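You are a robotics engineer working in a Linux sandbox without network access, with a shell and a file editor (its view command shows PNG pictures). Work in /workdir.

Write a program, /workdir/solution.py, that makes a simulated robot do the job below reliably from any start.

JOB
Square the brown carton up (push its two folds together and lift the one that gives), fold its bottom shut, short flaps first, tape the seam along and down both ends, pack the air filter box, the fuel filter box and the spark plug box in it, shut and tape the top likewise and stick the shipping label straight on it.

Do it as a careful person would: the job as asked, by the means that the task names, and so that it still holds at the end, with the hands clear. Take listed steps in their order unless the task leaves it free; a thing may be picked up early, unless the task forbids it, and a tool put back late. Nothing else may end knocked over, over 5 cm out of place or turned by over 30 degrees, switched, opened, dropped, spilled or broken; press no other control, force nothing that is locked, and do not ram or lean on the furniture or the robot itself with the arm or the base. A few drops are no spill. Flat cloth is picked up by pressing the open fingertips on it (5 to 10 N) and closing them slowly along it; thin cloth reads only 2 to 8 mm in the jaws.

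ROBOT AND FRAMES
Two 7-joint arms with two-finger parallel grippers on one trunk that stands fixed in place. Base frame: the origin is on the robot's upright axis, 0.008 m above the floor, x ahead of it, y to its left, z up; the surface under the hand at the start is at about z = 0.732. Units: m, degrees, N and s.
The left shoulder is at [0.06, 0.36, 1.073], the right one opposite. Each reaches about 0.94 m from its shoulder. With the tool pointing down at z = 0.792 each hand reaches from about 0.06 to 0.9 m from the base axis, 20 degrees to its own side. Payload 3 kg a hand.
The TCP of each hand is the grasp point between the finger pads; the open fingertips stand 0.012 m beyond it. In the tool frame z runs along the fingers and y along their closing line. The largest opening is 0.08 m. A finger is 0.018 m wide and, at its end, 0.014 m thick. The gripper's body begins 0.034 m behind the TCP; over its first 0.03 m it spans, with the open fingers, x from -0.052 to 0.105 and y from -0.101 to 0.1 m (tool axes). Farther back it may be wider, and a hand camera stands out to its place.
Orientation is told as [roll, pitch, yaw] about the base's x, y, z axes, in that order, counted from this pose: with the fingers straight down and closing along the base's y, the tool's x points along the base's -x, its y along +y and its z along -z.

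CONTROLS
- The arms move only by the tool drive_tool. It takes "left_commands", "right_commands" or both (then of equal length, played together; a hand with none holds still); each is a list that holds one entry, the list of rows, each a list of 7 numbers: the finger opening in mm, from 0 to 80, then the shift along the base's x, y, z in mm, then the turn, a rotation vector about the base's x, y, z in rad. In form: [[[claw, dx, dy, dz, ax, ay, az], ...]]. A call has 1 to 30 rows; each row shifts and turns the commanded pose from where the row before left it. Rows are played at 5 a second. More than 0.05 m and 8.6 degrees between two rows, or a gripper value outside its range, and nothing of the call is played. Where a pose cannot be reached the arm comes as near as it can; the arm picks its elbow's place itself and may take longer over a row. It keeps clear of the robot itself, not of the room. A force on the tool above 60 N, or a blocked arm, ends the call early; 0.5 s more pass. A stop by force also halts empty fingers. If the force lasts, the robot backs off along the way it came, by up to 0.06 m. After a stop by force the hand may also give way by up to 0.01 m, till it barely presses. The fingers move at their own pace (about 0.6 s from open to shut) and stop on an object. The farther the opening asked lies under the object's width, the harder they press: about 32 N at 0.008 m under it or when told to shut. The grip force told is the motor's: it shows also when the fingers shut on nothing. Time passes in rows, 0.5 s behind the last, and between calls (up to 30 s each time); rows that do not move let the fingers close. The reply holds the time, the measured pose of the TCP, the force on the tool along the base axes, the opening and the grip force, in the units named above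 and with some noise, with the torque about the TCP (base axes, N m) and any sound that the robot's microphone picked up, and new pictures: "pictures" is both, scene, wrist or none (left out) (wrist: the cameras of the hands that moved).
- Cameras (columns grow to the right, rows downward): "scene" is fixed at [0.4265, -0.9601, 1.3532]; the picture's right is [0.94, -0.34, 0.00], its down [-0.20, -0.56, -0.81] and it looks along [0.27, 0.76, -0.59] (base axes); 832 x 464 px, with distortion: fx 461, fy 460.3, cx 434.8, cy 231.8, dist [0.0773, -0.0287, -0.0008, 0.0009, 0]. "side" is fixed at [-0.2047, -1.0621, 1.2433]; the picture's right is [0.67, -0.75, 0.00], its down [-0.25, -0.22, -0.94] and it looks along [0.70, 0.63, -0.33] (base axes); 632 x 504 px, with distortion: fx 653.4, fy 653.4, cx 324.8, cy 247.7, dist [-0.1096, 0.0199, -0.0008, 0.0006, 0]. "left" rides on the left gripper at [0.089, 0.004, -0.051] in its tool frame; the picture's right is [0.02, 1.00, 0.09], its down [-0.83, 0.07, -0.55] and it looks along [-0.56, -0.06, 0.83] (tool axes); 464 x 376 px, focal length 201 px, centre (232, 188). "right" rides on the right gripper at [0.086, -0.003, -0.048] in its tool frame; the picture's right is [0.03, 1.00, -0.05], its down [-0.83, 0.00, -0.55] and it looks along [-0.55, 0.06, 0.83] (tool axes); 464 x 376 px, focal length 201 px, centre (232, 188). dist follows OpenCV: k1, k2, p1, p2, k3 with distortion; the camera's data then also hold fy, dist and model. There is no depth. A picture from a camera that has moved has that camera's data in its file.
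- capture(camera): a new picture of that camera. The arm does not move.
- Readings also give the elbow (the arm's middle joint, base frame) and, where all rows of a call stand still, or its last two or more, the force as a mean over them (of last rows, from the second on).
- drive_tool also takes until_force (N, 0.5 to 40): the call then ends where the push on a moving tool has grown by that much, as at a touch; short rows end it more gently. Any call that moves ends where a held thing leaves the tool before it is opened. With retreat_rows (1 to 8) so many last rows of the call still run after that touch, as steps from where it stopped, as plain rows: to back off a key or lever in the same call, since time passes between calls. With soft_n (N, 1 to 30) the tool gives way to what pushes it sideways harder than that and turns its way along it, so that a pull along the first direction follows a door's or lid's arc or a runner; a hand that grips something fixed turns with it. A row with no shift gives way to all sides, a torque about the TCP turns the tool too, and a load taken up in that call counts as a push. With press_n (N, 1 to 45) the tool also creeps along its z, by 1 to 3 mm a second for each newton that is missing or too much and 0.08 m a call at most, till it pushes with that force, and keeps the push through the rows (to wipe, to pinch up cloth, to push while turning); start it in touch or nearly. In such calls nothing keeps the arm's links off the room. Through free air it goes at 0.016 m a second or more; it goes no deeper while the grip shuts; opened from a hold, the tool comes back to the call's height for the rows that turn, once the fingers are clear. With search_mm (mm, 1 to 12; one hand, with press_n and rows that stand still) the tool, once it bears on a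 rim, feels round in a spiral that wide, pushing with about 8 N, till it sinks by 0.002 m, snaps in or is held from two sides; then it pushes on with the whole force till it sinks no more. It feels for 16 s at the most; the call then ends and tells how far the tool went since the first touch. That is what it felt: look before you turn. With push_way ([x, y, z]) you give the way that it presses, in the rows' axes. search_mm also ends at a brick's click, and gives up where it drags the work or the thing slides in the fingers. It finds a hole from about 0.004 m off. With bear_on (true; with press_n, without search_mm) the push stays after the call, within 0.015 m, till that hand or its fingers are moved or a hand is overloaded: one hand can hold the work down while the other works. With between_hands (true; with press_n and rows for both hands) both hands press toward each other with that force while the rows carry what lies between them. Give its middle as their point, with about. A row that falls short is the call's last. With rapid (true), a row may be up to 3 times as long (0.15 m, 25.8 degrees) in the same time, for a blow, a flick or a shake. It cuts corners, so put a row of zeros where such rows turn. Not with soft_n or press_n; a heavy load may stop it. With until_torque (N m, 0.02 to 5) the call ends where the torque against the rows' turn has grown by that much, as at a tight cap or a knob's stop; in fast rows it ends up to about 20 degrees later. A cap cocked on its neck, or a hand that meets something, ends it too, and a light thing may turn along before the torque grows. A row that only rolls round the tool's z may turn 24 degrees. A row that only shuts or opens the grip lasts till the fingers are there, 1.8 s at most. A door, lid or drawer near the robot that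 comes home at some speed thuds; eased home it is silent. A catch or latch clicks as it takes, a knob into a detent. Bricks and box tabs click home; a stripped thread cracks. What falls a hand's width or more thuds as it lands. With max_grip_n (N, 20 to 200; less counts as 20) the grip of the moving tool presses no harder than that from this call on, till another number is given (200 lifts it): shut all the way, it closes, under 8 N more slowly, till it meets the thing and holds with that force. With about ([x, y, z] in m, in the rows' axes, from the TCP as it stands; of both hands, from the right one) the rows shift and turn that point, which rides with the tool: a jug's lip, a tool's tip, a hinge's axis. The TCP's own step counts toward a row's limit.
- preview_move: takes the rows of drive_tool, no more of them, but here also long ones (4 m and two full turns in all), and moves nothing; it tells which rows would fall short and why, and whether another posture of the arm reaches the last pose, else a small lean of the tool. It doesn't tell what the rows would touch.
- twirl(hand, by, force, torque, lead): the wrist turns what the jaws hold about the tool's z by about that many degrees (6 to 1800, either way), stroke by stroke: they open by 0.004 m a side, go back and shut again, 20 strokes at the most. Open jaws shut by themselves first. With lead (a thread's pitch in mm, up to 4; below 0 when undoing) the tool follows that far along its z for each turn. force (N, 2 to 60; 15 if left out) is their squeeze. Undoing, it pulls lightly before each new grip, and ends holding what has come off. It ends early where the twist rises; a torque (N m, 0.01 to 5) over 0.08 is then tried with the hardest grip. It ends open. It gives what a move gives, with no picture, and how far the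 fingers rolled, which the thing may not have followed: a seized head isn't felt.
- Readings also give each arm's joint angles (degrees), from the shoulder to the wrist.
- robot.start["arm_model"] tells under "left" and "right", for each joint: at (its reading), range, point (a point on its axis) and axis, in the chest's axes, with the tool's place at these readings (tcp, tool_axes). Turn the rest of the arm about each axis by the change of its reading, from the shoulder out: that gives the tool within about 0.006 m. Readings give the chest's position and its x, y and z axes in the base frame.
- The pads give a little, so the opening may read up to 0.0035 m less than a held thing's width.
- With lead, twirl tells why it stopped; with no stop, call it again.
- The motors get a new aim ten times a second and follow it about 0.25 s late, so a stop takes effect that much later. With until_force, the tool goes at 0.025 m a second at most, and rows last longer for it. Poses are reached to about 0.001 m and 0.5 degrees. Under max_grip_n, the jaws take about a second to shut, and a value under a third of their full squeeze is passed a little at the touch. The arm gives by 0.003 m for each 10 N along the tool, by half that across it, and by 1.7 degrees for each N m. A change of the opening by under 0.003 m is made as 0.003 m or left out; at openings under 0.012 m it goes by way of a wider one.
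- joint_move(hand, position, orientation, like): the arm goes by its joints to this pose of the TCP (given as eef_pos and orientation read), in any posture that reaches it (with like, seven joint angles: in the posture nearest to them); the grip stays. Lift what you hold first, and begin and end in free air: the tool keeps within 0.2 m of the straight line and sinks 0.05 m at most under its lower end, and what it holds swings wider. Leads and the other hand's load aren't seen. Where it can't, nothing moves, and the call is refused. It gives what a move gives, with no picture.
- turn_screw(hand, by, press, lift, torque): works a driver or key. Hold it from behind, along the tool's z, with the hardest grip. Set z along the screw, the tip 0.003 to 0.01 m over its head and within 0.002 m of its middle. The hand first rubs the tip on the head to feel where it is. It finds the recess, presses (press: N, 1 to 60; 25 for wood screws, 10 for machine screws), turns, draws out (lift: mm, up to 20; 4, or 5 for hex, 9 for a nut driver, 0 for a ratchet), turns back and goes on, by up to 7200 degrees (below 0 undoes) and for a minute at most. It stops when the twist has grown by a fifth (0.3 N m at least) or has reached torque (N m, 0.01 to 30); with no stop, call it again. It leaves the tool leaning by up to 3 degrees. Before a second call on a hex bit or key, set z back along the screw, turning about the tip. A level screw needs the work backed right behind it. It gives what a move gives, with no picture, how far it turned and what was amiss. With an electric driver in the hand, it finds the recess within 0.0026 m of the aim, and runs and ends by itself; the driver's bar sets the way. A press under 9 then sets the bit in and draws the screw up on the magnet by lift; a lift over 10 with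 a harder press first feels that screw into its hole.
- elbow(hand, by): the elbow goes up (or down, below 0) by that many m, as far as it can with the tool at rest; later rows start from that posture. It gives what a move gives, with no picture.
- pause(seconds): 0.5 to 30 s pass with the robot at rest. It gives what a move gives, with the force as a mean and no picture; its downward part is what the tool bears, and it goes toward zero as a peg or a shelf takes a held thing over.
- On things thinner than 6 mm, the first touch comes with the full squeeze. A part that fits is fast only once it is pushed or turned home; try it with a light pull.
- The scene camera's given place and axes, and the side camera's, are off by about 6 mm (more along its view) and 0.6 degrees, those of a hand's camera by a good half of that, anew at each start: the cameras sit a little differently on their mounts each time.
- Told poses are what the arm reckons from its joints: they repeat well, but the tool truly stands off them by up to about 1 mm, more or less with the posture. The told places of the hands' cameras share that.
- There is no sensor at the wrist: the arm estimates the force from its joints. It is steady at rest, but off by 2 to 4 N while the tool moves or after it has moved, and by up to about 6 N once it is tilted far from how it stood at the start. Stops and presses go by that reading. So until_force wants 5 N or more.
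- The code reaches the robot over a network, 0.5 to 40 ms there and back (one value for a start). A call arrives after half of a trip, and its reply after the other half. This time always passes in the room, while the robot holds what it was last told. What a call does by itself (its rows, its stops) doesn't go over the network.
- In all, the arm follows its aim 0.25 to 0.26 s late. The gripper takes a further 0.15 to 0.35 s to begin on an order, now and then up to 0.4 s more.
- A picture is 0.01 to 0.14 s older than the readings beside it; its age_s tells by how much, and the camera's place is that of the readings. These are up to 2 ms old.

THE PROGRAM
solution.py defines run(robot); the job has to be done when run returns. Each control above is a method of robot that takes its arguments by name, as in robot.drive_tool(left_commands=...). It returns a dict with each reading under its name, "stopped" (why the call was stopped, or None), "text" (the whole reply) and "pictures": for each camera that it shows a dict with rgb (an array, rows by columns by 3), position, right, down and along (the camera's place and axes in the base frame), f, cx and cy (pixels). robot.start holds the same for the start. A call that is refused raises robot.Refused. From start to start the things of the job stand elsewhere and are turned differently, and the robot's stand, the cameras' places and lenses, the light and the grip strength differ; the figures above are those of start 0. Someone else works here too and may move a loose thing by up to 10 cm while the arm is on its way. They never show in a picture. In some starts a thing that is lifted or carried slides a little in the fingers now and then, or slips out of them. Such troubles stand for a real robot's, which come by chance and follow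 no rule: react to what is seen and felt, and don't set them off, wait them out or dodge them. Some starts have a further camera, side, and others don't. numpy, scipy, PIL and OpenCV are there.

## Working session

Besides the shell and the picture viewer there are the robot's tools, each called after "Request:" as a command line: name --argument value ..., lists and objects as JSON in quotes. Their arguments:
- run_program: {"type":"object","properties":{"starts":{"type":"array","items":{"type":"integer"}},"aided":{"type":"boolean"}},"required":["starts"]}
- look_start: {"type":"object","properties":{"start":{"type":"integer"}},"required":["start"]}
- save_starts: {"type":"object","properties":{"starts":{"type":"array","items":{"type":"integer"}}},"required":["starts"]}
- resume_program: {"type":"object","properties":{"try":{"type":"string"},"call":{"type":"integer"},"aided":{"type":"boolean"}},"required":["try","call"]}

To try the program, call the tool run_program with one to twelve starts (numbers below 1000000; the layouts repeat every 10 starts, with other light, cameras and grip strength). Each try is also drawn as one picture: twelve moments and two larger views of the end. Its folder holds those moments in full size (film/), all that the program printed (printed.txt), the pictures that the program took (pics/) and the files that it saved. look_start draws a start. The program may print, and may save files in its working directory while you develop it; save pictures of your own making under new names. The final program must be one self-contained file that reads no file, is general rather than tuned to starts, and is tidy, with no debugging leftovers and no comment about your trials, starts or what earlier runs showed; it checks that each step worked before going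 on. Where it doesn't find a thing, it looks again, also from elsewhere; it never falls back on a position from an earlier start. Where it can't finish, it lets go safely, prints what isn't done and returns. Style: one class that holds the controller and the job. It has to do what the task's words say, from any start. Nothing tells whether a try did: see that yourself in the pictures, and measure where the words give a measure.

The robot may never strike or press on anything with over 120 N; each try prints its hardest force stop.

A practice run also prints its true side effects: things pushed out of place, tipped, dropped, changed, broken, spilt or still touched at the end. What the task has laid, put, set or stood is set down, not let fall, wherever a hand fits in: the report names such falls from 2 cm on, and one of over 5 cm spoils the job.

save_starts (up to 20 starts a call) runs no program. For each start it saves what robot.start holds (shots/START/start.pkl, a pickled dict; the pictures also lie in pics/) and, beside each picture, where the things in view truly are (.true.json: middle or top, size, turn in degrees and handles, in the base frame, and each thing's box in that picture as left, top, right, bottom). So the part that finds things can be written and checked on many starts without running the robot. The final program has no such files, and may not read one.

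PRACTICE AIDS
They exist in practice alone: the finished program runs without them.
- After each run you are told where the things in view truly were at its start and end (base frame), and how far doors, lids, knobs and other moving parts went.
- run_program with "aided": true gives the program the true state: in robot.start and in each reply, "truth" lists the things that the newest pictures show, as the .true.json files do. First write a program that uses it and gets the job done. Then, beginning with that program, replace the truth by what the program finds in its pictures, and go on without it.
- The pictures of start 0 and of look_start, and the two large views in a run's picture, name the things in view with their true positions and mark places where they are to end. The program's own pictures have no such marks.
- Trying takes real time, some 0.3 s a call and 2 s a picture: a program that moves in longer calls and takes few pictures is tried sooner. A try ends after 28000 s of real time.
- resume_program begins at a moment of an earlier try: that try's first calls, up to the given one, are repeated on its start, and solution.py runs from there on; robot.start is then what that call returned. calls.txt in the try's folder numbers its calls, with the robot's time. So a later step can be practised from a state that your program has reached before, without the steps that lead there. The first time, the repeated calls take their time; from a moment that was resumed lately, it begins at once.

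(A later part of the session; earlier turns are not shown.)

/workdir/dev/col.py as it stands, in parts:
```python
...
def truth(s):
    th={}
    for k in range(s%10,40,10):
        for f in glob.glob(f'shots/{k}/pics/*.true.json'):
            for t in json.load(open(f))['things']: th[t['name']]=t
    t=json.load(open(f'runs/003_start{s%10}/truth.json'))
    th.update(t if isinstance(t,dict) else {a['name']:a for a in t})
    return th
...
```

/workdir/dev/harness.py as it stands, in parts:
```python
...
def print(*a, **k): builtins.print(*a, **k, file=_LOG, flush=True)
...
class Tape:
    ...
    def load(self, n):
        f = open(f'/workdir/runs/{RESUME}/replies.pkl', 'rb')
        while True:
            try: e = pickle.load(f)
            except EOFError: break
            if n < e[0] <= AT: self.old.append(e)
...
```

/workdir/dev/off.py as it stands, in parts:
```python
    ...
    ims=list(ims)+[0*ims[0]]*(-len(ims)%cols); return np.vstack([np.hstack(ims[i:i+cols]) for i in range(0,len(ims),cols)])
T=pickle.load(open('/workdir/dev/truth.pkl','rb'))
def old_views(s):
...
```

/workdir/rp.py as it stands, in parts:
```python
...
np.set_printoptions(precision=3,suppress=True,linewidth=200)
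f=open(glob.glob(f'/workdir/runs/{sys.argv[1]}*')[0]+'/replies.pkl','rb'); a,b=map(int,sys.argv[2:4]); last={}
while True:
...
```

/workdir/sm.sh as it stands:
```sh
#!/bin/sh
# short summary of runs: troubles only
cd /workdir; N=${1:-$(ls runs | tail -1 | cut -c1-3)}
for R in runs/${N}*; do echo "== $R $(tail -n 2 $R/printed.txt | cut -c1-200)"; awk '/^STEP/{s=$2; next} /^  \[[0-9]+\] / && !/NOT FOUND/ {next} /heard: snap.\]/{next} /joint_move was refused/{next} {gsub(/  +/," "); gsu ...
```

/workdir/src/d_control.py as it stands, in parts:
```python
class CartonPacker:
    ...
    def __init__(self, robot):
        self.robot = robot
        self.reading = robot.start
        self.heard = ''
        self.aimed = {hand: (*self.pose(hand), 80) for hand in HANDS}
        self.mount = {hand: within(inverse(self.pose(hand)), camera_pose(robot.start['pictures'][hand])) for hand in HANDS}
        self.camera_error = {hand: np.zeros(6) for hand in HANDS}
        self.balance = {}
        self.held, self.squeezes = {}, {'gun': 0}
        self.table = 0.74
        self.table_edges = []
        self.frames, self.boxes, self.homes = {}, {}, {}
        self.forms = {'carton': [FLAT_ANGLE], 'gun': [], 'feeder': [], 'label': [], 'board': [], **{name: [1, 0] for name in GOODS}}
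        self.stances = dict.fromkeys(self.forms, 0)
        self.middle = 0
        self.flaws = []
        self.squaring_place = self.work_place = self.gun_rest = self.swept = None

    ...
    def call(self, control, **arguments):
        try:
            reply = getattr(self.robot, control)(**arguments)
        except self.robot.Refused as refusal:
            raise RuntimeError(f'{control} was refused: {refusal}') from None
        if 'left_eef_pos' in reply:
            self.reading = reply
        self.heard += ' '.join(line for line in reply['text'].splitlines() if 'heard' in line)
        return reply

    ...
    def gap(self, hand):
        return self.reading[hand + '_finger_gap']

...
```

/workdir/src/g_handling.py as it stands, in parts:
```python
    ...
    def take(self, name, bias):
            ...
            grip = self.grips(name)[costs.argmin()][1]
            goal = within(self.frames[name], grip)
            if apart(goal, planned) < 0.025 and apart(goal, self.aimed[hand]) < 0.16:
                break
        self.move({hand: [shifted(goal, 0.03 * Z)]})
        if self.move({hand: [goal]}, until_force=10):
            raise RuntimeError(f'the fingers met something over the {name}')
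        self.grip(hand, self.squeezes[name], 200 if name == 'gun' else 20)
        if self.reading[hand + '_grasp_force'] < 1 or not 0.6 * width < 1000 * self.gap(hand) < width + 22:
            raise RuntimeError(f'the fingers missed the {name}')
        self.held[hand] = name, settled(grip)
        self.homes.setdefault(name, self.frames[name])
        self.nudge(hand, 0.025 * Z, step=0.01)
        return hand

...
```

View /workdir/runs/083_start29/film.png

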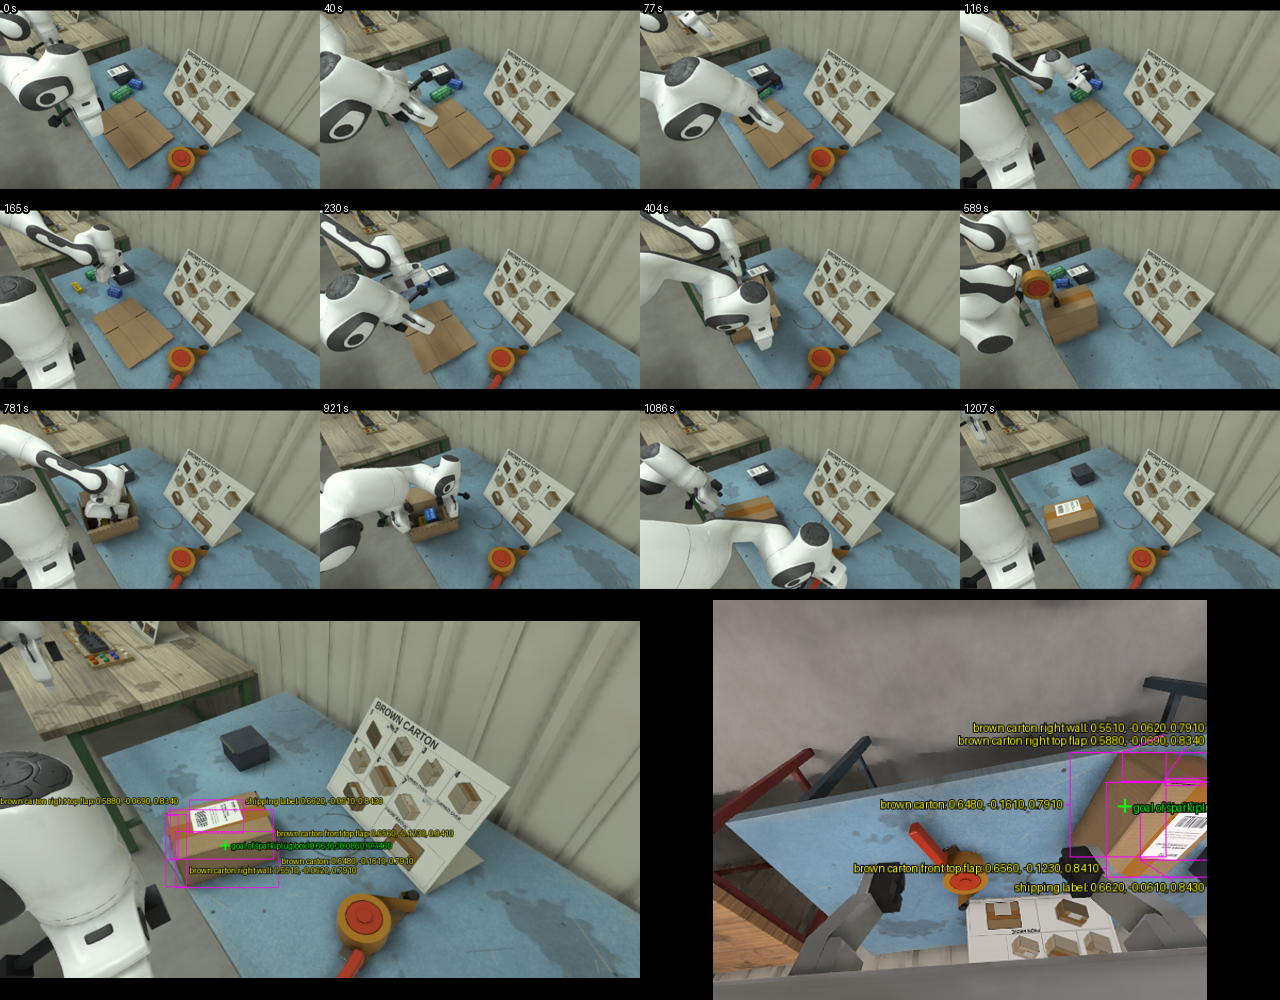

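Request:
run_program --starts '[20,31,32,24,27]' --aided true

```text
start 20: the program ran to its end; ended at 322 s after 206 calls; force stops 0; side effects: air filter box broken; picture: runs/084_start20/film.png
truly, at the start (base frame, m): brown carton middle [0.66, -0.335, 0.734], turned -97.0 degrees; air filter box middle [0.63, -0.12, 0.751], turned -107.0 degrees; brown carton inside top [0.615, -0.33, 0.81], turned -97.0 degrees; fuel filter box middle [0.738, -0.162, 0.751], turned 170.0 degrees; spark plug box middle [0.693, 0.0, 0.745], turned 77.0 degrees; shipping label middle [0.796, -0.023, 0.807], turned -119.0 degrees; brown carton back bottom flap middle [0.553, -0.473, 0.743], turned to 0.0 degrees (shut 90.0, open 0.0); brown carton right bottom flap middle [0.552, -0.508, 0.736], turned to -0.0 degrees (shut 90.0, open 0.0); brown carton front bottom flap middle [0.571, -0.324, 0.734], turned to 0.0 degrees (shut 90.0, open 0.0); brown carton back wall middle [0.641, -0.484, 0.743], turned to 178.0 degrees (shut 90.0, open 0.0); brown carton left bottom flap middle [0.58, -0.29, 0.74], turned to 0.0 degrees (shut 90.0, open 0.0); brown carton right wall middle [0.636, -0.519, 0.736], turned to 2.0 degrees (shut 90.0, open 0.0); label feeder middle [0.819, -0.035, 0.769], turned -119.0 degrees; brown carton left wall middle [0.664, -0.301, 0.74], turned to 2.0 degrees (shut 90.0, open 0.0); brown carton back top flap middle [0.729, -0.495, 0.743], turned to 0.0 degrees (shut 90.0, open 0.0); brown carton right top flap middle [0.72, -0.53, 0.736], turned to -0.0 degrees (shut 90.0, open 0.0)
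truly, at the end (base frame, m): brown carton middle [0.66, -0.335, 0.734], turned -97.0 degrees; air filter box middle [0.629, -0.121, 0.751], turned -107.0 degrees; brown carton inside top [0.615, -0.33, 0.81], turned -97.0 degrees; fuel filter box middle [0.738, -0.162, 0.751], turned 170.0 degrees; spark plug box middle [0.693, 0.0, 0.745], turned 77.0 degrees; shipping label middle [0.796, -0.023, 0.807], turned -119.0 degrees; brown carton left bottom flap middle [0.58, -0.29, 0.74], turned to 0.0 degrees (shut 90.0, open 0.0); brown carton left wall middle [0.664, -0.301, 0.74], turned to 2.0 degrees (shut 90.0, open 0.0); label feeder middle [0.819, -0.035, 0.769], turned -119.0 degrees; brown carton front bottom flap middle [0.571, -0.324, 0.734], turned to 0.0 degrees (shut 90.0, open 0.0); brown carton left top flap middle [0.748, -0.311, 0.74], turned to 0.0 degrees (shut 90.0, open 0.0); brown carton front top flap middle [0.748, -0.347, 0.734], turned to 0.0 degrees (shut 90.0, open 0.0); brown carton back bottom flap middle [0.553, -0.473, 0.743], turned to 0.0 degrees (shut 90.0, open 0.0); brown carton back wall middle [0.641, -0.484, 0.743], turned to 178.0 degrees (shut 90.0, open 0.0); brown carton back top flap middle [0.729, -0.495, 0.743], turned to 0.0 degrees (shut 90.0, open 0.0); brown carton right bottom flap middle [0.552, -0.508, 0.736], turned to -0.0 degrees (shut 90.0, open 0.0)
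truly, parts that move: brown carton back bottom flap turns from 90 (shut) to 0 (open) degrees: 0 at the start, 0 to 0 on the way, 0 at the end; brown carton right bottom flap turns from 90 (shut) to 0 (open) degrees: -0 at the start, -0 to -0 on the way, -0 at the end; brown carton front bottom flap turns from 90 (shut) to 0 (open) degrees: 0 at the start, 0 to 0 on the way, 0 at the end; brown carton back wall turns from 90 (shut) to 0 (open) degrees: 178 at the start, 178 to 178 on the way, 178 at the end; brown carton left bottom flap turns from 90 (shut) to 0 (open) degrees: 0 at the start, 0 to 0 on the way, 0 at the end; brown carton right wall turns from 90 (shut) to 0 (open) degrees: 2 at the start, 2 to 2 on the way, 2 at the end; brown carton left wall turns from 90 (shut) to 0 (open) degrees: 2 at the start, 2 to 2 on the way, 2 at the end; brown carton back top flap turns from 90 (shut) to 0 (open) degrees: 0 at the start, 0 to 0 on the way, 0 at the end

start 31: the program ran to its end; ended at 1304 s after 594 calls; force stops 0; side effects: none; picture: runs/084_start31/film.png
truly, at the start (base frame, m): air filter box middle [0.618, -0.2, 0.762], turned 130.0 degrees; brown carton inside top [0.712, -0.359, 0.822], turned -107.0 degrees; fuel filter box middle [0.798, -0.079, 0.762], turned -23.0 degrees; spark plug box middle [0.736, -0.163, 0.757], turned -96.0 degrees; shipping label middle [0.918, -0.122, 0.819], turned -97.0 degrees; brown carton back bottom flap middle [0.626, -0.489, 0.754], turned to 0.0 degrees (shut 90.0, open 0.0); brown carton right bottom flap middle [0.619, -0.524, 0.748], turned to -0.0 degrees (shut 90.0, open 0.0); brown carton front bottom flap middle [0.67, -0.346, 0.745], turned to 0.0 degrees (shut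 90.0, open 0.0); brown carton left bottom flap middle [0.684, -0.314, 0.752], turned to 0.0 degrees (shut 90.0, open 0.0); brown carton back wall middle [0.71, -0.516, 0.754], turned to 178.0 degrees (shut 90.0, open 0.0); brown carton right wall middle [0.7, -0.55, 0.748], turned to 2.0 degrees (shut 90.0, open 0.0)
truly, at the end (base frame, m): brown carton middle [0.658, -0.004, 0.796], turned -164.0 degrees; air filter box middle [0.636, 0.071, 0.766], turned 106.0 degrees; fuel filter box middle [0.638, 0.069, 0.803], turned -74.0 degrees; spark plug box middle [0.589, 0.056, 0.764], turned -77.0 degrees; shipping label middle [0.629, 0.093, 0.849], turned -74.0 degrees; brown carton right top flap middle [0.564, 0.05, 0.843], turned to 90.0 degrees (shut 90.0, open 0.0); brown carton back top flap middle [0.622, 0.106, 0.846], turned to 90.3 degrees (shut 90.0, open 0.0); brown carton front top flap middle [0.648, 0.033, 0.847], turned to 90.2 degrees (shut 90.0, open 0.0); brown carton left top flap middle [0.706, 0.088, 0.841], turned to 93.1 degrees (shut 90.0, open 0.0); brown carton right wall middle [0.527, 0.039, 0.796], turned to 87.9 degrees (shut 90.0, open 0.0); brown carton left wall middle [0.742, 0.1, 0.796], turned to 87.9 degrees (shut 90.0, open 0.0); brown carton back wall middle [0.611, 0.142, 0.796], turned to 92.1 degrees (shut 90.0, open 0.0); brown carton right bottom flap middle [0.564, 0.05, 0.749], turned to 89.7 degrees (shut 90.0, open 0.0); brown carton back bottom flap middle [0.622, 0.106, 0.745], turned to 90.0 degrees (shut 90.0, open 0.0); brown carton left bottom flap middle [0.706, 0.088, 0.749], turned to 89.7 degrees (shut 90.0, open 0.0); brown carton front bottom flap middle [0.648, 0.033, 0.745], turned to 90.0 degrees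 (shut 90.0, open 0.0)
truly, parts that move: brown carton back bottom flap turns from 90 (shut) to 0 (open) degrees: 0 at the start, -87 to 90.4 on the way, 90 at the end; brown carton right bottom flap turns from 90 (shut) to 0 (open) degrees: -0 at the start, -0 to 152.1 on the way, 89.7 at the end; brown carton front bottom flap turns from 90 (shut) to 0 (open) degrees: 0 at the start, -88.4 to 90.4 on the way, 90 at the end; brown carton left bottom flap turns from 90 (shut) to 0 (open) degrees: 0 at the start, 0 to 150.2 on the way, 89.7 at the end; brown carton back wall turns from 90 (shut) to 0 (open) degrees: 178 at the start, 45.1 to 178 on the way, 92.1 at the end; brown carton right wall turns from 90 (shut) to 0 (open) degrees: 2 at the start, 2 to 134.9 on the way, 87.9 at the end; brown carton right top flap turns from 90 (shut) to 0 (open) degrees: -0 at the start, -0 to 147.1 on the way, 90 at the end; brown carton back top flap turns from 90 (shut) to 0 (open) degrees: 0 at the start, -86.6 to 90.3 on the way, 90.3 at the end

start 32: the program ran to its end; ended at 415 s after 244 calls; force stops 1, the hardest at 67 N; side effects: ship label is still touched; picture: runs/084_start32/film.png
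truly, at the start (base frame, m): brown carton middle [0.738, -0.038, 0.744], turned -107.0 degrees; air filter box middle [0.62, 0.221, 0.761], turned 145.0 degrees; brown carton inside top [0.695, -0.026, 0.821], turned -107.0 degrees; fuel filter box middle [0.765, 0.164, 0.761], turned 137.0 degrees; spark plug box middle [0.752, 0.316, 0.756], turned 100.0 degrees; shipping label middle [0.933, 0.18, 0.817], turned -78.0 degrees; brown carton back bottom flap middle [0.609, -0.156, 0.753], turned to 0.0 degrees (shut 90.0, open 0.0); brown carton right bottom flap middle [0.603, -0.191, 0.747], turned to -0.0 degrees (shut 90.0, open 0.0); brown carton back wall middle [0.694, -0.182, 0.753], turned to 178.0 degrees (shut 90.0, open 0.0); brown carton front bottom flap middle [0.653, -0.013, 0.744], turned to 0.0 degrees (shut 90.0, open 0.0); brown carton left bottom flap middle [0.667, 0.02, 0.751], turned to 0.0 degrees (shut 90.0, open 0.0); brown carton left wall middle [0.748, -0.005, 0.751], turned to 2.0 degrees (shut 90.0, open 0.0); brown carton back top flap middle [0.779, -0.208, 0.753], turned to 0.0 degrees (shut 90.0, open 0.0); brown carton front top flap middle [0.823, -0.064, 0.744], turned to 0.0 degrees (shut 90.0, open 0.0); brown carton left top flap middle [0.829, -0.029, 0.751], turned to 0.0 degrees (shut 90.0, open 0.0)
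truly, at the end (base frame, m): brown carton middle [0.768, 0.088, 0.744], turned -112.0 degrees; air filter box middle [0.589, 0.383, 0.761], turned 145.0 degrees; brown carton inside top [0.726, 0.105, 0.821], turned -112.0 degrees; fuel filter box middle [0.756, 0.433, 0.761], turned 136.0 degrees; spark plug box middle [0.805, 0.337, 0.756], turned 100.0 degrees; shipping label middle [0.906, 0.207, 0.835], turned -75.0 degrees; brown carton left wall middle [0.787, 0.136, 0.793], turned to 37.6 degrees (shut 90.0, open 0.0); brown carton left bottom flap middle [0.708, 0.168, 0.793], turned to 0.0 degrees (shut 90.0, open 0.0); brown carton left top flap middle [0.866, 0.105, 0.793], turned to 0.0 degrees (shut 90.0, open 0.0); brown carton right wall middle [0.705, -0.071, 0.79], turned to 37.6 degrees (shut 90.0, open 0.0); brown carton back wall middle [0.724, -0.022, 0.84], turned to 142.4 degrees (shut 90.0, open 0.0); label feeder middle [0.972, 0.19, 0.78], turned -80.0 degrees; brown carton right bottom flap middle [0.626, -0.039, 0.79], turned to -0.0 degrees (shut 90.0, open 0.0); brown carton right top flap middle [0.784, -0.102, 0.79], turned to 0.0 degrees (shut 90.0, open 0.0); brown carton back bottom flap middle [0.642, 0.01, 0.84], turned to 0.0 degrees (shut 90.0, open 0.0); brown carton back top flap middle [0.807, -0.055, 0.84], turned to 0.0 degrees (shut 90.0, open 0.0)
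truly, parts that move: brown carton back bottom flap turns from 90 (shut) to 0 (open) degrees: 0 at the start, 0 to 0 on the way, 0 at the end; brown carton right bottom flap turns from 90 (shut) to 0 (open) degrees: -0 at the start, -0 to -0 on the way, -0 at the end; brown carton back wall turns from 90 (shut) to 0 (open) degrees: 178 at the start, 89.4 to 178 on the way, 142.4 at the end; brown carton front bottom flap turns from 90 (shut) to 0 (open) degrees: 0 at the start, 0 to 0 on the way, 0 at the end; brown carton left bottom flap turns from 90 (shut) to 0 (open) degrees: 0 at the start, 0 to 0 on the way, 0 at the end; brown carton left wall turns from 90 (shut) to 0 (open) degrees: 2 at the start, 2 to 90.6 on the way, 37.6 at the end; brown carton back top flap turns from 90 (shut) to 0 (open) degrees: 0 at the start, 0 to 0 on the way, 0 at the end; brown carton front top flap turns from 90 (shut) to 0 (open) degrees: 0 at the start, 0 to 0.1 on the way, 0.1 at the end

start 24: the program ran to its end; ended at 1191 s after 534 calls; force stops 0; side effects: none; picture: runs/084_start24/film.png
truly, at the start (base frame, m): brown carton middle [0.715, -0.127, 0.746], turned -93.0 degrees; air filter box middle [0.621, 0.074, 0.764], turned 13.0 degrees; brown carton inside top [0.671, -0.124, 0.823], turned -93.0 degrees; fuel filter box middle [0.771, 0.091, 0.764], turned -116.0 degrees; spark plug box middle [0.753, 0.312, 0.758], turned -92.0 degrees; shipping label middle [0.873, 0.174, 0.82], turned -87.0 degrees; brown carton back bottom flap middle [0.619, -0.272, 0.755], turned to 0.0 degrees (shut 90.0, open 0.0); brown carton right bottom flap middle [0.621, -0.307, 0.749], turned to -0.0 degrees (shut 90.0, open 0.0); brown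 carton back wall middle [0.707, -0.277, 0.755], turned to 178.0 degrees (shut 90.0, open 0.0); brown carton right wall middle [0.705, -0.312, 0.749], turned to 2.0 degrees (shut 90.0, open 0.0); brown carton back top flap middle [0.796, -0.281, 0.755], turned to 0.0 degrees (shut 90.0, open 0.0); brown carton right top flap middle [0.79, -0.316, 0.749], turned to -0.0 degrees (shut 90.0, open 0.0); brown carton front bottom flap middle [0.627, -0.122, 0.746], turned to 0.0 degrees (shut 90.0, open 0.0); brown carton left bottom flap middle [0.633, -0.087, 0.753], turned to 0.0 degrees (shut 90.0, open 0.0); brown carton left wall middle [0.717, -0.092, 0.753], turned to 2.0 degrees (shut 90.0, open 0.0); brown carton front top flap middle [0.804, -0.132, 0.746], turned to 0.0 degrees (shut 90.0, open 0.0)
truly, at the end (base frame, m): brown carton middle [0.651, -0.087, 0.797], turned 172.0 degrees; air filter box middle [0.66, -0.012, 0.768], turned 81.0 degrees; brown carton inside top [0.662, -0.011, 0.752], turned 172.0 degrees; fuel filter box middle [0.66, -0.014, 0.807], turned 82.0 degrees; spark plug box middle [0.617, -0.007, 0.765], turned 81.0 degrees; shipping label middle [0.663, 0.016, 0.849], turned -98.0 degrees
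truly, parts that move: brown carton back bottom flap turns from 90 (shut) to 0 (open) degrees: 0 at the start, -87.9 to 90.4 on the way, 90 at the end; brown carton right bottom flap turns from 90 (shut) to 0 (open) degrees: -0 at the start, -0 to 147.4 on the way, 89.7 at the end; brown carton back wall turns from 90 (shut) to 0 (open) degrees: 178 at the start, 45 to 178 on the way, 91.8 at the end; brown carton right wall turns from 90 (shut) to 0 (open) degrees: 2 at the start, 2 to 135 on the way, 88.2 at the end; brown carton back top flap turns from 90 (shut) to 0 (open) degrees: 0 at the start, -87.4 to 90.4 on the way, 90.4 at the end; brown carton right top flap turns from 90 (shut) to 0 (open) degrees: -0 at the start, -0 to 155.9 on the way, 94.8 at the end; brown carton front bottom flap turns from 90 (shut) to 0 (open) degrees: 0 at the start, -89.1 to 90.5 on the way, 90 at the end; brown carton left bottom flap turns from 90 (shut) to 0 (open) degrees: 0 at the start, 0 to 154.6 on the way, 91.1 at the end

start 27: the program ran to its end; ended at 1272 s after 591 calls; force stops 0; side effects: fuel filter box broken; picture: runs/084_start27/film.png
truly, at the start (base frame, m): brown carton middle [0.726, -0.034, 0.739], turned -82.0 degrees; air filter box middle [0.591, 0.195, 0.759], turned 64.0 degrees; brown carton inside top [0.682, -0.041, 0.816], turned -82.0 degrees; fuel filter box middle [0.64, 0.332, 0.759], turned 108.0 degrees; spark plug box middle [0.894, 0.14, 0.752], turned 132.0 degrees; shipping label middle [0.85, 0.282, 0.812], turned -80.0 degrees; brown carton back bottom flap middle [0.659, -0.195, 0.748], turned to 0.0 degrees (shut 90.0, open 0.0); brown carton front bottom flap middle [0.638, -0.047, 0.739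], turned to 0.0 degrees (shut 90.0, open 0.0); brown carton right bottom flap middle [0.668, -0.229, 0.742], turned to -0.0 degrees (shut 90.0, open 0.0); brown carton left bottom flap middle [0.637, -0.011, 0.746], turned to 0.0 degrees (shut 90.0, open 0.0); brown carton back wall middle [0.747, -0.183, 0.748], turned to 178.0 degrees (shut 90.0, open 0.0); brown carton right wall middle [0.752, -0.217, 0.742], turned to 2.0 degrees (shut 90.0, open 0.0); brown carton left wall middle [0.721, 0.001, 0.746], turned to 2.0 degrees (shut 90.0, open 0.0); brown carton back top flap middle [0.835, -0.17, 0.748], turned to 0.0 degrees (shut 90.0, open 0.0); brown carton right top flap middle [0.836, -0.205, 0.742], turned to -0.0 degrees (shut 90.0, open 0.0); brown carton front top flap middle [0.814, -0.021, 0.739], turned to 0.0 degrees (shut 90.0, open 0.0)
truly, at the end (base frame, m): brown carton middle [0.654, -0.086, 0.79], turned 168.0 degrees; air filter box middle [0.668, -0.01, 0.762], turned -102.0 degrees; brown carton inside top [0.67, -0.011, 0.745], turned 168.0 degrees; fuel filter box middle [0.671, -0.012, 0.805], turned -103.0 degrees; spark plug box middle [0.625, -0.001, 0.759], turned 79.0 degrees; shipping label middle [0.671, 0.013, 0.842], turned -102.0 degrees; brown carton front top flap middle [0.662, -0.049, 0.84], turned to 90.3 degrees (shut 90.0, open 0.0); brown carton left top flap middle [0.739, -0.027, 0.836], turned to 90.4 degrees (shut 90.0, open 0.0); brown carton back top flap middle [0.672, 0.028, 0.84], turned to 90.4 degrees (shut 90.0, open 0.0); brown carton left wall middle [0.777, -0.033, 0.79], turned to 87.5 degrees (shut 90.0, open 0.0); red tape gun middle [0.916, -0.428, 0.766], turned 95.0 degrees; brown carton right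 top flap middle [0.596, 0.007, 0.835], turned to 92.5 degrees (shut 90.0, open 0.0); brown carton left bottom flap middle [0.739, -0.027, 0.743], turned to 89.7 degrees (shut 90.0, open 0.0); brown carton front bottom flap middle [0.662, -0.049, 0.739], turned to 90.0 degrees (shut 90.0, open 0.0); brown carton back wall middle [0.68, 0.065, 0.79], turned to 92.5 degrees (shut 90.0, open 0.0); brown carton right wall middle [0.558, 0.013, 0.79], turned to 87.5 degrees (shut 90.0, open 0.0)
truly, parts that move: brown carton back bottom flap turns from 90 (shut) to 0 (open) degrees: 0 at the start, -87.3 to 90.3 on the way, 90 at the end; brown carton front bottom flap turns from 90 (shut) to 0 (open) degrees: 0 at the start, -87.2 to 90.4 on the way, 90 at the end; brown carton right bottom flap turns from 90 (shut) to 0 (open) degrees: -0 at the start, -0 to 149.9 on the way, 89.7 at the end; brown carton left bottom flap turns from 90 (shut) to 0 (open) degrees: 0 at the start, 0 to 151.7 on the way, 89.7 at the end; brown carton back wall turns from 90 (shut) to 0 (open) degrees: 178 at the start, 45 to 178 on the way, 92.5 at the end; brown carton right wall turns from 90 (shut) to 0 (open) degrees: 2 at the start, 2 to 135 on the way, 87.5 at the end; brown carton left wall turns from 90 (shut) to 0 (open) degrees: 2 at the start, 2 to 135 on the way, 87.5 at the end; brown carton back top flap turns from 90 (shut) to 0 (open) degrees: 0 at the start, -86.8 to 90.4 on the way, 90.4 at the end
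```

```bash
cd /workdir; ./sm.sh 084 12
```

```text
== runs/084_start20 
1: [46] drive_tool F1 stopped in row 3 (left hand): the held thing left the tool; the commanded pose is now the measured one ['heard: crack']
1:park: it slipped out of the fingers
1: [57] air fi v[57] [0.92, 0.9, 0.5, 0.5] NOT FOUND
1:park: the fingers missed the air filter box
1:park: the fingers missed the air filter box
1:park: the fingers missed the air filter box
1:make_room: the fingers missed the air filter box
1:park: the fingers missed the air filter box
1:park: the fingers missed the air filter box
1:park: the fingers missed the air filter box
1:park: the fingers missed the air filter box
1:make_room: the fingers missed the air filter box
== runs/084_start24 
12:pack: the fingers met something over the spark plug box
12: [349] spark v[349] [0.5, 0.55, 0.31] NOT FOUND
12: [353] spark v[351, 353] [0.39, 0.4, 0.0] NOT FOUND
22:END (call 533, t 1191, cpu 25)
== runs/084_start27 
9: [237] drive_tool F5 ['right hand OOR: row 22 (row 22: the arm is stretched; short by 0.021 m and 7.0 degrees)']
9:fetch_gun: the right hand fell short of its aim
14: [405] drive_tool F4 stopped in row 3 (left hand): the held thing left the tool; the commanded pose is now the measured one ['heard: crack']
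14:pack: it slipped out of the fingers
22:tidy_up: the gun cannot be got at
22:tidy_up: the gun cannot be got at
22:tidy_up: the gun cannot be got at
22:RuntimeError: the gun cannot be got at
== runs/084_start31 
9:fetch_gun: the gun has slid in the fingers
9:fetch_gun: the gun has slid in the fingers
18: [540] drive_tool F5 ['right hand OOR: row 11 (row 11: the arm would meet the other arm; short by 0.009 m and 0.0 degrees)']
18:clear_feeder: the right hand fell short of its aim
18: [543] drive_tool F4 ['right hand OOR: row 1 (row 1: the arm would meet the other arm; short by 0.037 m and 0.0 degrees)']
18:clear_feeder: the right hand fell short of its aim
20: [587] drive_tool F8 ['right hand OOR: row 2 (row 2: the arm would meet the other arm; short by 0.003 m and 0.0 degrees)']
20:stick_label: the right hand fell short of its aim
20:stick_label: the label has left the fingers
20:stick_label: the label has left the fingers
20:RuntimeError: the label has left the fingers
== runs/084_start32 
4: [186] drive_tool F4 ['left hand OOR: row 8 (row 8: the arm is stretched; short by 0.033 m and 0.0 degrees)']
4:square_up: the left hand fell short of its aim
4: [187] drive_tool F3 ['left hand OOR: row 1 (row 1: the arm is stretched; short by 0.008 m and 0.0 degrees)']
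4: [210] drive_tool F12 ['left hand OOR: row 7 (row 7: the arm is stretched; short by 0.006 m and 0.0 degrees)']
4:square_up: the left hand fell short of its aim
4: [211] drive_tool F13 ['left hand OOR: row 2 (row 2: the arm is stretched; short by 0.016 m and 0.0 degrees)']
4: [218] carton v[215, 218] [0.16, 0.36] NOT FOUND
4: [226] carton v[220, 222, 224, 226] [0.16, 0.24] NOT FOUND
4: [241] drive_tool F3 stopped in row 2 (left hand): the force on the tool passed its limit at 67 N (the readings are from after the []
4:square_up: stopped in row 2 (left hand): the force on the tool passed its limit at 67 N
4:RuntimeError: stopped in row 2 (left hand): the force on the tool passed its limit at 67 N
```

```bash
cd /workdir; cat > gp.py <<'E'
#!/usr/bin/env python3
# gp.py NNN : box grips: true width, ask, gap/force
import sys,glob,pickle,numpy as np
T=pickle.load(open('/workdir/dev/truth.pkl','rb'))
for d in sorted(glob.glob(f'/workdir/runs/{sys.argv[1]}*')):
    s=int(d.split('start')[1]); st=max(glob.glob(d+'/step*.pkl'),key=lambda f:int(f.split('step')[-1][:-4])); sq=pickle.load(open(st,'rb'))['squeezes']
    W={n:sorted(T[s%10][n]['size'])[1]*1000 for n in ('spark plug box','fuel filter box','air filter box')}
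    out={n:[] for n in W}; f=open(d+'/replies.pkl','rb'); last=None; full={}
    while True:
        try: n,c,r=pickle.load(f)
        except EOFError: break
        if isinstance(r,str) or c!='drive_tool': continue
        for h in('left','right'):
            g=r[h+'_finger_gap']*1000; full[h]=max(full.get(h,0),r[h+'_grasp_force'])
            if last and last[h+'_finger_gap']*1000>g+12 and np.abs(np.subtract(r[h+'_eef_pos'],last[h+'_eef_pos'])).max()<0.004:
                for k,w in W.items():
                    if w-(4.5 if 'spark' in k else 7)<g<w+2 and abs(g-22)>1: out[k].append(f"[{n}]{h[0]}{w-g:.1f}/{r[h+'_grasp_force']:.0f}"+'!'*bool(r['stopped'])+'CRACK'*('crack' in r['text']))
        last=r
    print(d[-11:],{h[0]:round(v) for h,v in full.items()},*[f"{k[:3]} {W[k]:.0f} ask-{W[k]-sq.get(k,np.nan):.1f} "+' '.join(v[:4]) for k,v in out.items()],sep=' | ')
E
./gp.py 083; ./gp.py 084; grep -m2 "air fi" runs/084_start20/log.txt | tail -1;  awk '/^STEP 1 /,/^STEP 2 /' runs/084_start20/log.txt | cut -c1-190 | head -4; awk '/^STEP 14 /,/^STEP 15 /' runs/084_start27/log.txt | cut -c1-190; for r in 079 080 081; do cat runs/${r}*/log.txt | cut -c1-600; done
```

```text
083_start20 | {'l': 2, 'r': 34} | spa 26 ask-nan  | fue 39 ask-nan [127]l3.0/0!CRACK [140]l0.9/0 [159]l3.0/0 [172]l3.0/0 | air 51 ask-nan [54]l3.4/0! [68]l3.4/0 [81]l3.1/1
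083_start27 | {'l': 39, 'r': 50} | spa 30 ask-2.3 [102]l0.7/13 | fue 45 ask-nan  | air 59 ask-3.7 [44]l2.2/9
083_start28 | {'l': 26, 'r': 33} | spa 27 ask-2.8 [45]l0.4/8 [343]l0.8/9 | fue 40 ask-2.4 [87]r0.3/6 [386]r0.3/6 | air 53 ask-3.6 [60]l1.5/9 [364]l1.5/6
083_start29 | {'l': 28, 'r': 42} | spa 30 ask-3.1 [52]l0.3/20 [355]l0.3/20 | fue 45 ask-2.8 [97]l0.5/15 [396]l0.5/16 | air 59 ask-3.4 [68]l0.5/20 [375]l0.5/19
084_start20 | {'l': 10, 'r': 0} | spa 26 ask-nan  | fue 39 ask-nan [46]l-1.5/10!CRACK | air 51 ask-nan [92]l4.1/0 [121]l4.1/0 [147]l4.1/0 [188]l4.1/0
084_start24 | {'l': 21, 'r': 36} | spa 27 ask-2.9 [338]l0.2/10 | fue 41 ask-3.8 [59]l1.0/12 [391]l1.0/12 | air 54 ask-4.6 [43]l2.3/11 [370]l2.3/10
084_start27 | {'l': 48, 'r': 51} | spa 30 ask-3.0 [88]l0.7/13 [353]l0.9/14 | fue 45 ask-4.3 [394]l2.8/10 [405]l4.1/2!CRACK [419]l4.1/2 | air 59 ask-4.8 [44]l3.1/10 [373]l3.1/10
084_start31 | {'l': 22, 'r': 23} | spa 26 ask-3.4 [46]r0.2/7 [390]r0.2/6 | fue 39 ask-3.9 [82]r0.7/8 [432]r0.7/8 | air 51 ask-4.3 [63]l1.1/8 [409]l1.1/9
084_start32 | {'l': 16, 'r': 53} | spa 27 ask-4.0 [61]l1.0/16 | fue 40 ask-4.0 [76]l1.3/16 | air 52 ask-4.4 [43]l1.5/16
  [36] air fi v[30, 32, 34, 36] [0.95] [   0.629   -0.119 -107.287] [0.92 0.  ] true at [ 0.5  1.2 17.9] yaw 0.3 scale 0.936 tilt 0
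STEP 1 making room (call 36, t 76, cpu 9)
  [40] air fi v[38, 40] [0.98] [   0.63    -0.121 -107.49 ] [0.92 0.  ] true at [-1.3 -0.4 17.9] yaw 0.5 scale 0.936 tilt 0
  [43] air fi v[43] [1.0] [   0.629   -0.12  -107.442] [0.93 0.  ] true at [-0.4  0.8 17.9] yaw 0.4 scale 0.936 tilt 0
   [46] drive_tool F1 stopped in row 3 (left hand): the held thing left the tool; the commanded pose is now the measured one ['heard: crack']
STEP 14 packing the fuel filter box (call 384, t 829, cpu 21)
  [388] fuel f v[386, 388] [1.0] [  0.64    0.331 -72.574] [ 1.05 -0.  ] true at [-0.7 -0.2 21. ] yaw 0.6 scale 1.071 tilt 0
  [391] fuel f v[391] [1.0] [  0.641   0.331 -72.071] [ 1.06 -0.  ] true at [-1.4 -0.8 21. ] yaw 0.1 scale 1.071 tilt 0
  [397] release fue 44.5 gap 42.2 F 9
  [400] fuel f v[400] [1.0] [  0.709   0.359 -72.485] [1.06 0.  ] true at [-1.  -0.7 21. ] yaw 0.5 scale 1.071 tilt 0
  [402] fuel f v[402] [1.0] [  0.709   0.36  -72.728] [1.06 0.  ] true at [-0.7 -0.6 21. ] yaw 0.7 scale 1.071 tilt 0
   [405] drive_tool F4 stopped in row 3 (left hand): the held thing left the tool; the commanded pose is now the measured one ['heard: crack']
pack: it slipped out of the fingers
  [413] fuel f v[411, 413] [0.95] [  0.709   0.359 -71.188] [1.06 0.  ] true at [-0.2 -0.7 21. ] yaw -0.8 scale 1.071 tilt 0
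  [416] fuel f v[416] [1.0] [  0.709   0.359 -72.235] [1.06 0.  ] true at [-0.6 -1.3 21. ] yaw 0.2 scale 1.071 tilt 0
  [423] grip v[423] [1.0, 0.9, 0.95] [1.3 0.  3.3] -2.3
  [423] carton v[423] [0.86] [ 0.66  -0.013 -9.692] [ 93.1 -56.1  -0.3 -49.9  -1.2] true th 87.5 at [-1.9  0.  51.7] yaw 0.4 tilt 0.0 flaps [-51, -2, -51, 0]
  [425] release fue 44.5 gap 41.0 F 3
  [429] fuel f v[429] [0.98] [ 0.664 -0.015 80.138] [1.06 0.  ] true at [ 0.5  0.5 17.6] yaw -0.1 scale 1.071 tilt 0
STEP 15 folding the short top flaps (call 429, t 903, cpu 22)

 0: 52.7>53.0/0.1 52.4>52.0/0.0 52.1>52.0/0.1 51.8>52.0/0.0 51.5>51.7/0.1 51.2>51.7/0.0 50.9>51.0/0.8 50.6>51.0/0.0heard: crack 50.3>50.0/0.1 50.0>50.0/0.1 49.7>49.6/0.0 49.4>49.3/0.1 49.1>49.3/0.2 48.8>48.3/0.1 48.5>48.3/0.1 48.2>48.3/0.1 47.9>48.3/0.1 47.6>47.3/0.2 47.3>47.3/0.1 47.0>46.9/0.0 46.7>46.9/0.1 46.4>46.2/1.5 | up 46.2/1.0 46.2/1.0 46.2/0.6 46.2/1.1
 1: 52.7>52.7/0.1 52.4>52.7/0.1 52.1>51.7/0.2 51.8>51.7/0.1 51.5>51.7/0.1 51.2>51.7/0.1 50.9>50.7/0.2 50.6>50.7/0.1 50.3>50.7/0.0 50.0>49.6/0.0 49.7>49.6/0.1 49.4>49.6/0.1 49.1>49.3/0.0 48.8>49.3/0.1 48.5>47.9/0.0 48.2>47.9/0.1 47.9>47.9/0.1 47.6>47.9/0.1 47.3>47.6/0.0 47.0>47.6/0.0 46.7>46.6/0.4 46.4>46.6/0.8 | up 46.6/0.1 46.6/0.1 46.6/0.0 47.3/2.1
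 2: 52.8>52.7/0.0 52.5>52.7/0.0 52.2>51.7/0.4 51.9>51.7/0.1 51.6>51.7/0.0 51.3>51.0/0.1 51.0>51.0/0.1 50.7>51.0/0.1 50.4>50.0/0.3 50.1>50.0/0.1 49.8>50.0/0.0 49.5>50.0/0.2 49.2>49.0/0.2 48.9>49.0/0.1 48.6>49.0/0.0 48.3>47.9/0.5 48.0>47.6/0.1 47.7>47.6/0.0 47.4>47.6/0.1 47.1>46.6/0.2 46.8>46.9/0.1 46.5>46.9/0.1 | up 46.9/0.0 46.9/0.3 46.9/0.1 47.3/1.2
 3: 52.8>52.7/0.0 52.5>52.7/0.0 52.2>52.7/0.0 51.9>51.7/0.0 51.6>51.7/0.1 51.3>51.7/0.0 51.0>50.7/0.1 50.7>50.7/0.0 50.4>50.7/0.1 50.1>50.7/0.0 49.8>49.6/0.1 49.5>49.6/0.0 49.2>49.6/0.2 48.9>48.6/0.0 48.6>48.6/0.1 48.3>48.3/0.0 48.0>48.3/0.1 47.7>47.3/0.1 47.4>47.3/0.0 47.1>47.3/0.0 46.8>46.6/0.8 46.5>46.6/1.0 46.2>45.6/6.4 | up 45.6/6.2 45.6/5.4 45.6/5.4 45.6/5.6
 4: 52.9>53.0/0.0 52.6>53.0/0.2 52.3>52.0/0.1 52.0>52.0/0.2 51.7>52.0/0.0 51.4>51.0/0.1 51.1>51.0/0.1 50.8>51.0/0.1 50.5>50.3/0.1 50.2>50.3/0.0 49.9>50.3/0.0 49.6>49.3/0.0 49.3>49.3/0.0 49.0>49.3/0.0 48.7>48.6/0.0 48.4>48.3/0.2 48.1>48.3/0.0 47.8>47.3/0.0 47.5>47.3/0.0 47.2>47.3/0.1 46.9>46.6/1.1 46.6>46.6/0.1 46.3>45.6/5.4 | up 45.6/5.5 45.6/5.7 45.6/6.2 45.6/6.4
 5: 52.9>52.7/0.0 52.6>52.7/0.1 52.3>51.7/0.0 52.0>51.7/0.1 51.7>51.7/0.1 51.4>51.7/0.0 51.1>50.7/0.0 50.8>50.7/0.0 50.5>50.7/0.1 50.2>50.7/0.0 49.9>49.6/0.1 49.6>49.6/0.0 49.3>49.6/0.1 49.0>48.6/0.0 48.7>48.6/0.1 48.4>48.6/0.1 48.1>47.6/0.1 47.8>47.6/0.1 47.5>47.6/0.1 47.2>47.6/0.0 46.9>47.3/0.0 46.6>46.6/1.7 46.3>46.6/0.3 | up 46.6/0.1 46.6/0.1 46.6/0.0 46.6/0.1
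 6: 52.9>52.7/0.1 52.6>52.7/0.0 52.3>52.7/0.0 52.0>51.7/0.0 51.7>51.7/0.0 51.4>51.7/0.0 51.1>50.7/0.1 50.8>50.7/0.0 50.5>50.7/0.1 50.2>50.7/0.1 49.9>49.6/0.1 49.6>49.6/0.1 49.3>49.6/0.1 49.0>48.6/0.1 48.7>48.6/0.1 48.4>48.6/0.0 48.1>47.6/0.1 47.8>47.6/0.2 47.5>47.6/0.0 47.2>47.6/0.1 46.9>46.6/0.1 46.6>46.6/0.1 46.3>46.6/0.1 | up 46.6/0.1 46.6/0.0 46.6/0.0 46.6/0.0
 0: 52.7>53.0/0.0 52.4>52.0/0.2 52.1>52.0/0.1 51.8>51.8/0.0 51.5>51.8/0.0 51.2>51.0/1.2 50.9>51.1/1.4 50.6>50.6/2.9 50.3>50.6/0.1heard: crackstopped in row 3 (left hand): the held thing left  50.0>49.6/0.1 49.7>49.6/0.1 49.4>49.4/0.0 49.1>49.4/0.0 48.8>48.5/0.2 48.5>48.5/0.1 48.2>48.5/0.1 47.9>47.5/0.0 47.6>47.5/0.1 47.3>47.5/0.0 47.0>47.0/0.0 46.7>47.0/0.0 46.4>45.8/0.0 | up 45.8/0.0 45.8/0.1 45.8/0.0 45.8/0.0
 1: 52.7>52.9/0.0 52.4>52.9/0.1 52.1>51.8/0.1 51.8>51.8/0.0 51.5>51.8/0.0 51.2>50.9/0.0 50.9>50.9/0.0 50.6>50.9/0.1 50.3>49.9/0.0 50.0>49.9/0.1 49.7>49.9/0.2 49.4>49.9/0.0 49.1>48.8/0.0 48.8>48.8/0.0 48.5>48.7/0.1 48.2>47.8/0.1 47.9>47.8/0.0 47.6>47.8/0.1 47.3>47.8/0.1 47.0>46.8/0.1 46.7>46.8/0.1 46.4>46.8/0.0 | up 46.8/0.2 46.8/0.1 46.8/0.3 46.8/0.1
 2: 52.8>52.8/0.1 52.5>52.8/0.1 52.2>51.8/0.1 51.9>51.8/0.1 51.6>51.4/0.0 51.3>51.4/0.2 51.0>51.4/0.0 50.7>50.4/0.1 50.4>50.4/0.0 50.1>50.4/0.1 49.8>49.4/0.1 49.5>49.4/0.1 49.2>49.4/0.1 48.9>48.4/0.0 48.6>48.4/0.0 48.3>48.4/0.1 48.0>48.4/0.2 47.7>47.4/0.0 47.4>47.4/0.1 47.1>47.4/0.1 46.8>46.4/0.1 46.5>46.4/0.0 | up 46.4/0.2 46.4/0.1 46.4/0.0 46.4/0.3
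 3: 52.8>53.0/0.1 52.5>53.0/0.1 52.2>52.0/0.1 51.9>52.0/0.0 51.6>52.0/0.0 51.3>51.0/0.1 51.0>51.0/0.1 50.7>51.0/0.0 50.4>50.0/0.1 50.1>50.0/0.0 49.8>50.0/0.0 49.5>50.0/0.1 49.2>49.0/0.0 48.9>49.0/0.1 48.6>49.0/0.2 48.3>48.0/0.1 48.0>48.0/0.0 47.7>48.0/0.1 47.4>47.0/0.0 47.1>47.0/0.0 46.8>47.0/0.0 46.5>47.0/0.0 46.2>46.0/0.1 | up 46.0/0.1 46.0/0.0 46.0/0.1 46.0/0.1
 4: 52.9>53.0/0.0 52.6>53.0/0.1 52.3>52.0/0.0 52.0>52.0/0.1 51.7>52.0/0.0 51.4>51.0/0.1 51.1>51.0/0.1 50.8>51.0/0.1 50.5>50.0/0.1 50.2>50.0/0.0 49.9>50.0/0.2 49.6>50.0/0.1 49.3>49.0/0.1 49.0>49.0/0.1 48.7>49.0/0.0 48.4>47.9/0.0 48.1>47.9/0.0 47.8>47.9/0.1 47.5>47.9/0.0 47.2>46.9/0.1 46.9>46.9/0.1 46.6>46.9/0.0 46.3>45.8/0.1 | up 45.8/0.0 45.8/0.2 45.8/0.1 45.8/0.4
 5: 52.9>53.0/0.1 52.6>53.0/0.1 52.3>52.0/0.0 52.0>52.0/0.0 51.7>52.0/0.1 51.4>51.0/0.1 51.1>51.0/0.0 50.8>51.0/0.1 50.5>51.0/0.0 50.2>50.0/0.1 49.9>50.0/0.1 49.6>50.0/0.2 49.3>49.0/0.1 49.0>49.0/0.1 48.7>49.0/0.0 48.4>48.2/0.0 48.1>48.2/0.0 47.8>48.2/0.1 47.5>47.3/0.0 47.2>47.3/0.0 46.9>47.3/0.1 46.6>46.3/0.0 46.3>46.3/0.0 | up 46.3/0.0 46.3/0.1 46.3/0.0 46.3/0.0
 6: 52.9>53.0/0.1 52.6>53.0/0.0 52.3>52.0/0.1 52.0>52.0/0.1 51.7>52.0/0.1 51.4>51.0/0.1 51.1>51.0/0.0 50.8>51.0/0.0 50.5>50.9/0.1 50.2>49.9/0.0 49.9>49.9/0.0 49.6>49.8/0.0 49.3>49.8/0.1 49.0>48.8/0.0 48.7>48.8/0.1 48.4>48.8/0.1 48.1>47.8/0.1 47.8>47.8/0.1 47.5>47.8/0.1 47.2>47.8/0.1 46.9>46.7/0.0 46.6>46.7/0.1 46.3>46.7/0.1 | up 46.7/0.0 46.7/0.1 46.7/0.1 46.7/0.1

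 air filter box 51.0 200
 1.6 0.3: 50.3/4 50.3/4 47.9/3heard: crackstopped in row 4 (le 49.0/0 49.0/0 
 fuel filter box 39.0 20
 1.6 0.3: 37.4/0 37.4/0 37.4/0 37.4/0 37.4/0 
 1.6 0: 37.4/0 37.4/0 36.4/0 37.4/0 37.4/0 
 2.0 0.3: 37.4/0 37.4/0 38.4/0 37.4/0 36.4/0 
 2.0 0: 37.4/0 36.4/0 38.4/0 37.7/0 37.1/0 
 2.5 0.3: 37.1/0 37.1/0 38.1/0 37.1/0 36.0/0 
 2.5 0: 36.0/0 36.0/0 38.1/0 37.1/0 36.0/0 
 air filter box 51.0 200
 1.6 0.3: 50.2/8 50.3/7 50.3/7 42.2/18heard: crackstopped in row 3 (le 49.1/0 
 fuel filter box 39.0 20
 1.6 0.3: 37.7/0heard: crackstopped in row 4 (ri 38.2/0 39.1/0 37.1/0 37.1/0 

 200
 0.3: 111 000 000 000 000 000 000 000 000 000 000 000 
0.45: 111 XXX XXX 000 000 111 000 000 000 000 000 000 
0.55: 111 111 111 111 111 111 111 111 111 111 111 111 
 0.7: 111 111 111 111 111 111 111 111 111 111 111 111 
 0.9: 222 222 222 422 422 222 422 422 222 222 222 422 
 1.0: 222 222 222 222 222 422 222 222 222 422 222 222 
1.15: 222 222 422 222 422 422 222 222 222 222 222 222 
 1.3: 333 333 333 333 333 333 333 333 333 333 333 333 
 1.6: 333 333 333 333 333 333 333 333 333 333 333 333 
   2: 444 444 444 444 444 444 444 444 444 444 444 444 
 2.5: 444 444 444 555 444 444 455 444 444 444 444 444 
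   3: 666 666 666 666 666 666 666 666 666 666 666 666 
   4: 888 777 777 777 777 777 777 777 777 777 777 777 
  22: XXX XXX XXX XXX XXX XXX XXX XXX XXX XXX XXX XXX 
 20
 0.3: ... 111 000 ... 000 ... 000 000 000 000 ... 101 
0.45: ... 000 000 ... 000 ... 000 000 111 000 000 000 
0.55: 041 000 311 ... .11 ... 000 111 000 111 000 111 
 0.7: 000 111 311 ... 311 ... 111 311 000 111 000 111 
 0.9: 000 222 422 .22 322 222 322 322 322 322 000 322 
 1.0: 222 222 322 422 322 222 322 322 322 322 000 322 
1.15: 000 222 422 000 322 ... 111 322 322 322 000 422 
 1.3: 333 222 333 333 333 .22 333 333 333 333 000 333 
 1.6: 333 333 333 000 333 333 333 333 333 333 333 333 
   2: 333 333 333 033 333 333 333 333 333 333 333 333 
 2.5: 333 333 333 333 033 333 333 333 333 333 333 233 
   3: 333 333 222 333 222 333 333 333 333 222 333 333 
   4: 333 222 222 333 333 333 333 333 333 333 333 333 
  22: 333 333 333 333 333 333 333 333 222 333 333 333 
```

```bash
cd /workdir; cat > dev/g1.py <<'E'
import numpy as np
def run(robot):
    out = open('log.txt', 'w')
    T = {t['name']: t for t in robot.start['truth']}
    for name in ('air filter box', 'fuel filter box'):
        p = np.array(T[name]['centre']) + [0, 0, 0.013]; W = sorted(T[name]['size'])[1] * 1000; yaw = (T[name]['yaw'] + 110) % 180 - 110
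        h = 'left' if p[1] > -0.14 else 'right'
        def fmt(r): return f"{W - r[h + '_finger_gap'] * 1000:.1f}/{r[h + '_grasp_force']:.1f}" + ''.join(l for l in r['text'].splitlines() if 'heard' in l) + (r['stopped'] or '')[:16]
        def rows(R, **k): return robot.drive_tool(**{h + '_commands': [[[float(x) for x in (list(r) + [0] * 7)[:7]] for r in R]]}, **k)
        robot.joint_move(hand=h, position=[p[0] - 0.03, p[1], p[2] + 0.18], orientation=[0, 0, yaw]); rows([[80, 10, 0, -30]] * 3 + [[W + 20, 0, 0, -30]] * 3, max_grip_n=20)
        print('\n', name, W, h, file=out)
        for u, m in ((2.0, 0.8), (2.5, 0.8), (3.0, 0.8), (3.0, 0.8), (3.5, 0.8), (3.5, 0.8), (4, 0.8)):
            rows([[W + 15]]); w = W - u
            r = rows([[w]]); s = f'{u}>' + fmt(r); r = robot.pause(seconds=2); s += ' ' + fmt(r)
            for k in range(4):
                w = min(w, r[h + '_finger_gap'] * 1000 - m)
                r = rows([[w, 0, 0, 2 * (-1) ** k]] * 4); s += f' | {W - w:.1f}>' + fmt(r)
            print(s, file=out, flush=True)
            if 'crack' in s: break
        rows([[W + 20]]); rows([[W + 20, -5, 0, 30]] * 6); robot.joint_move(hand=h, position=[0.5, 0.4 * (1 if h == 'left' else -1), 1.0], orientation=[0, 0, 0])
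        print('full', fmt(rows([[0]] * 3, max_grip_n=200)), file=out); rows([[80]])
    out.flush()
    raise SystemExit('test only')
E
cp dev/g1.py solution.py
```

```text
(no output)
```

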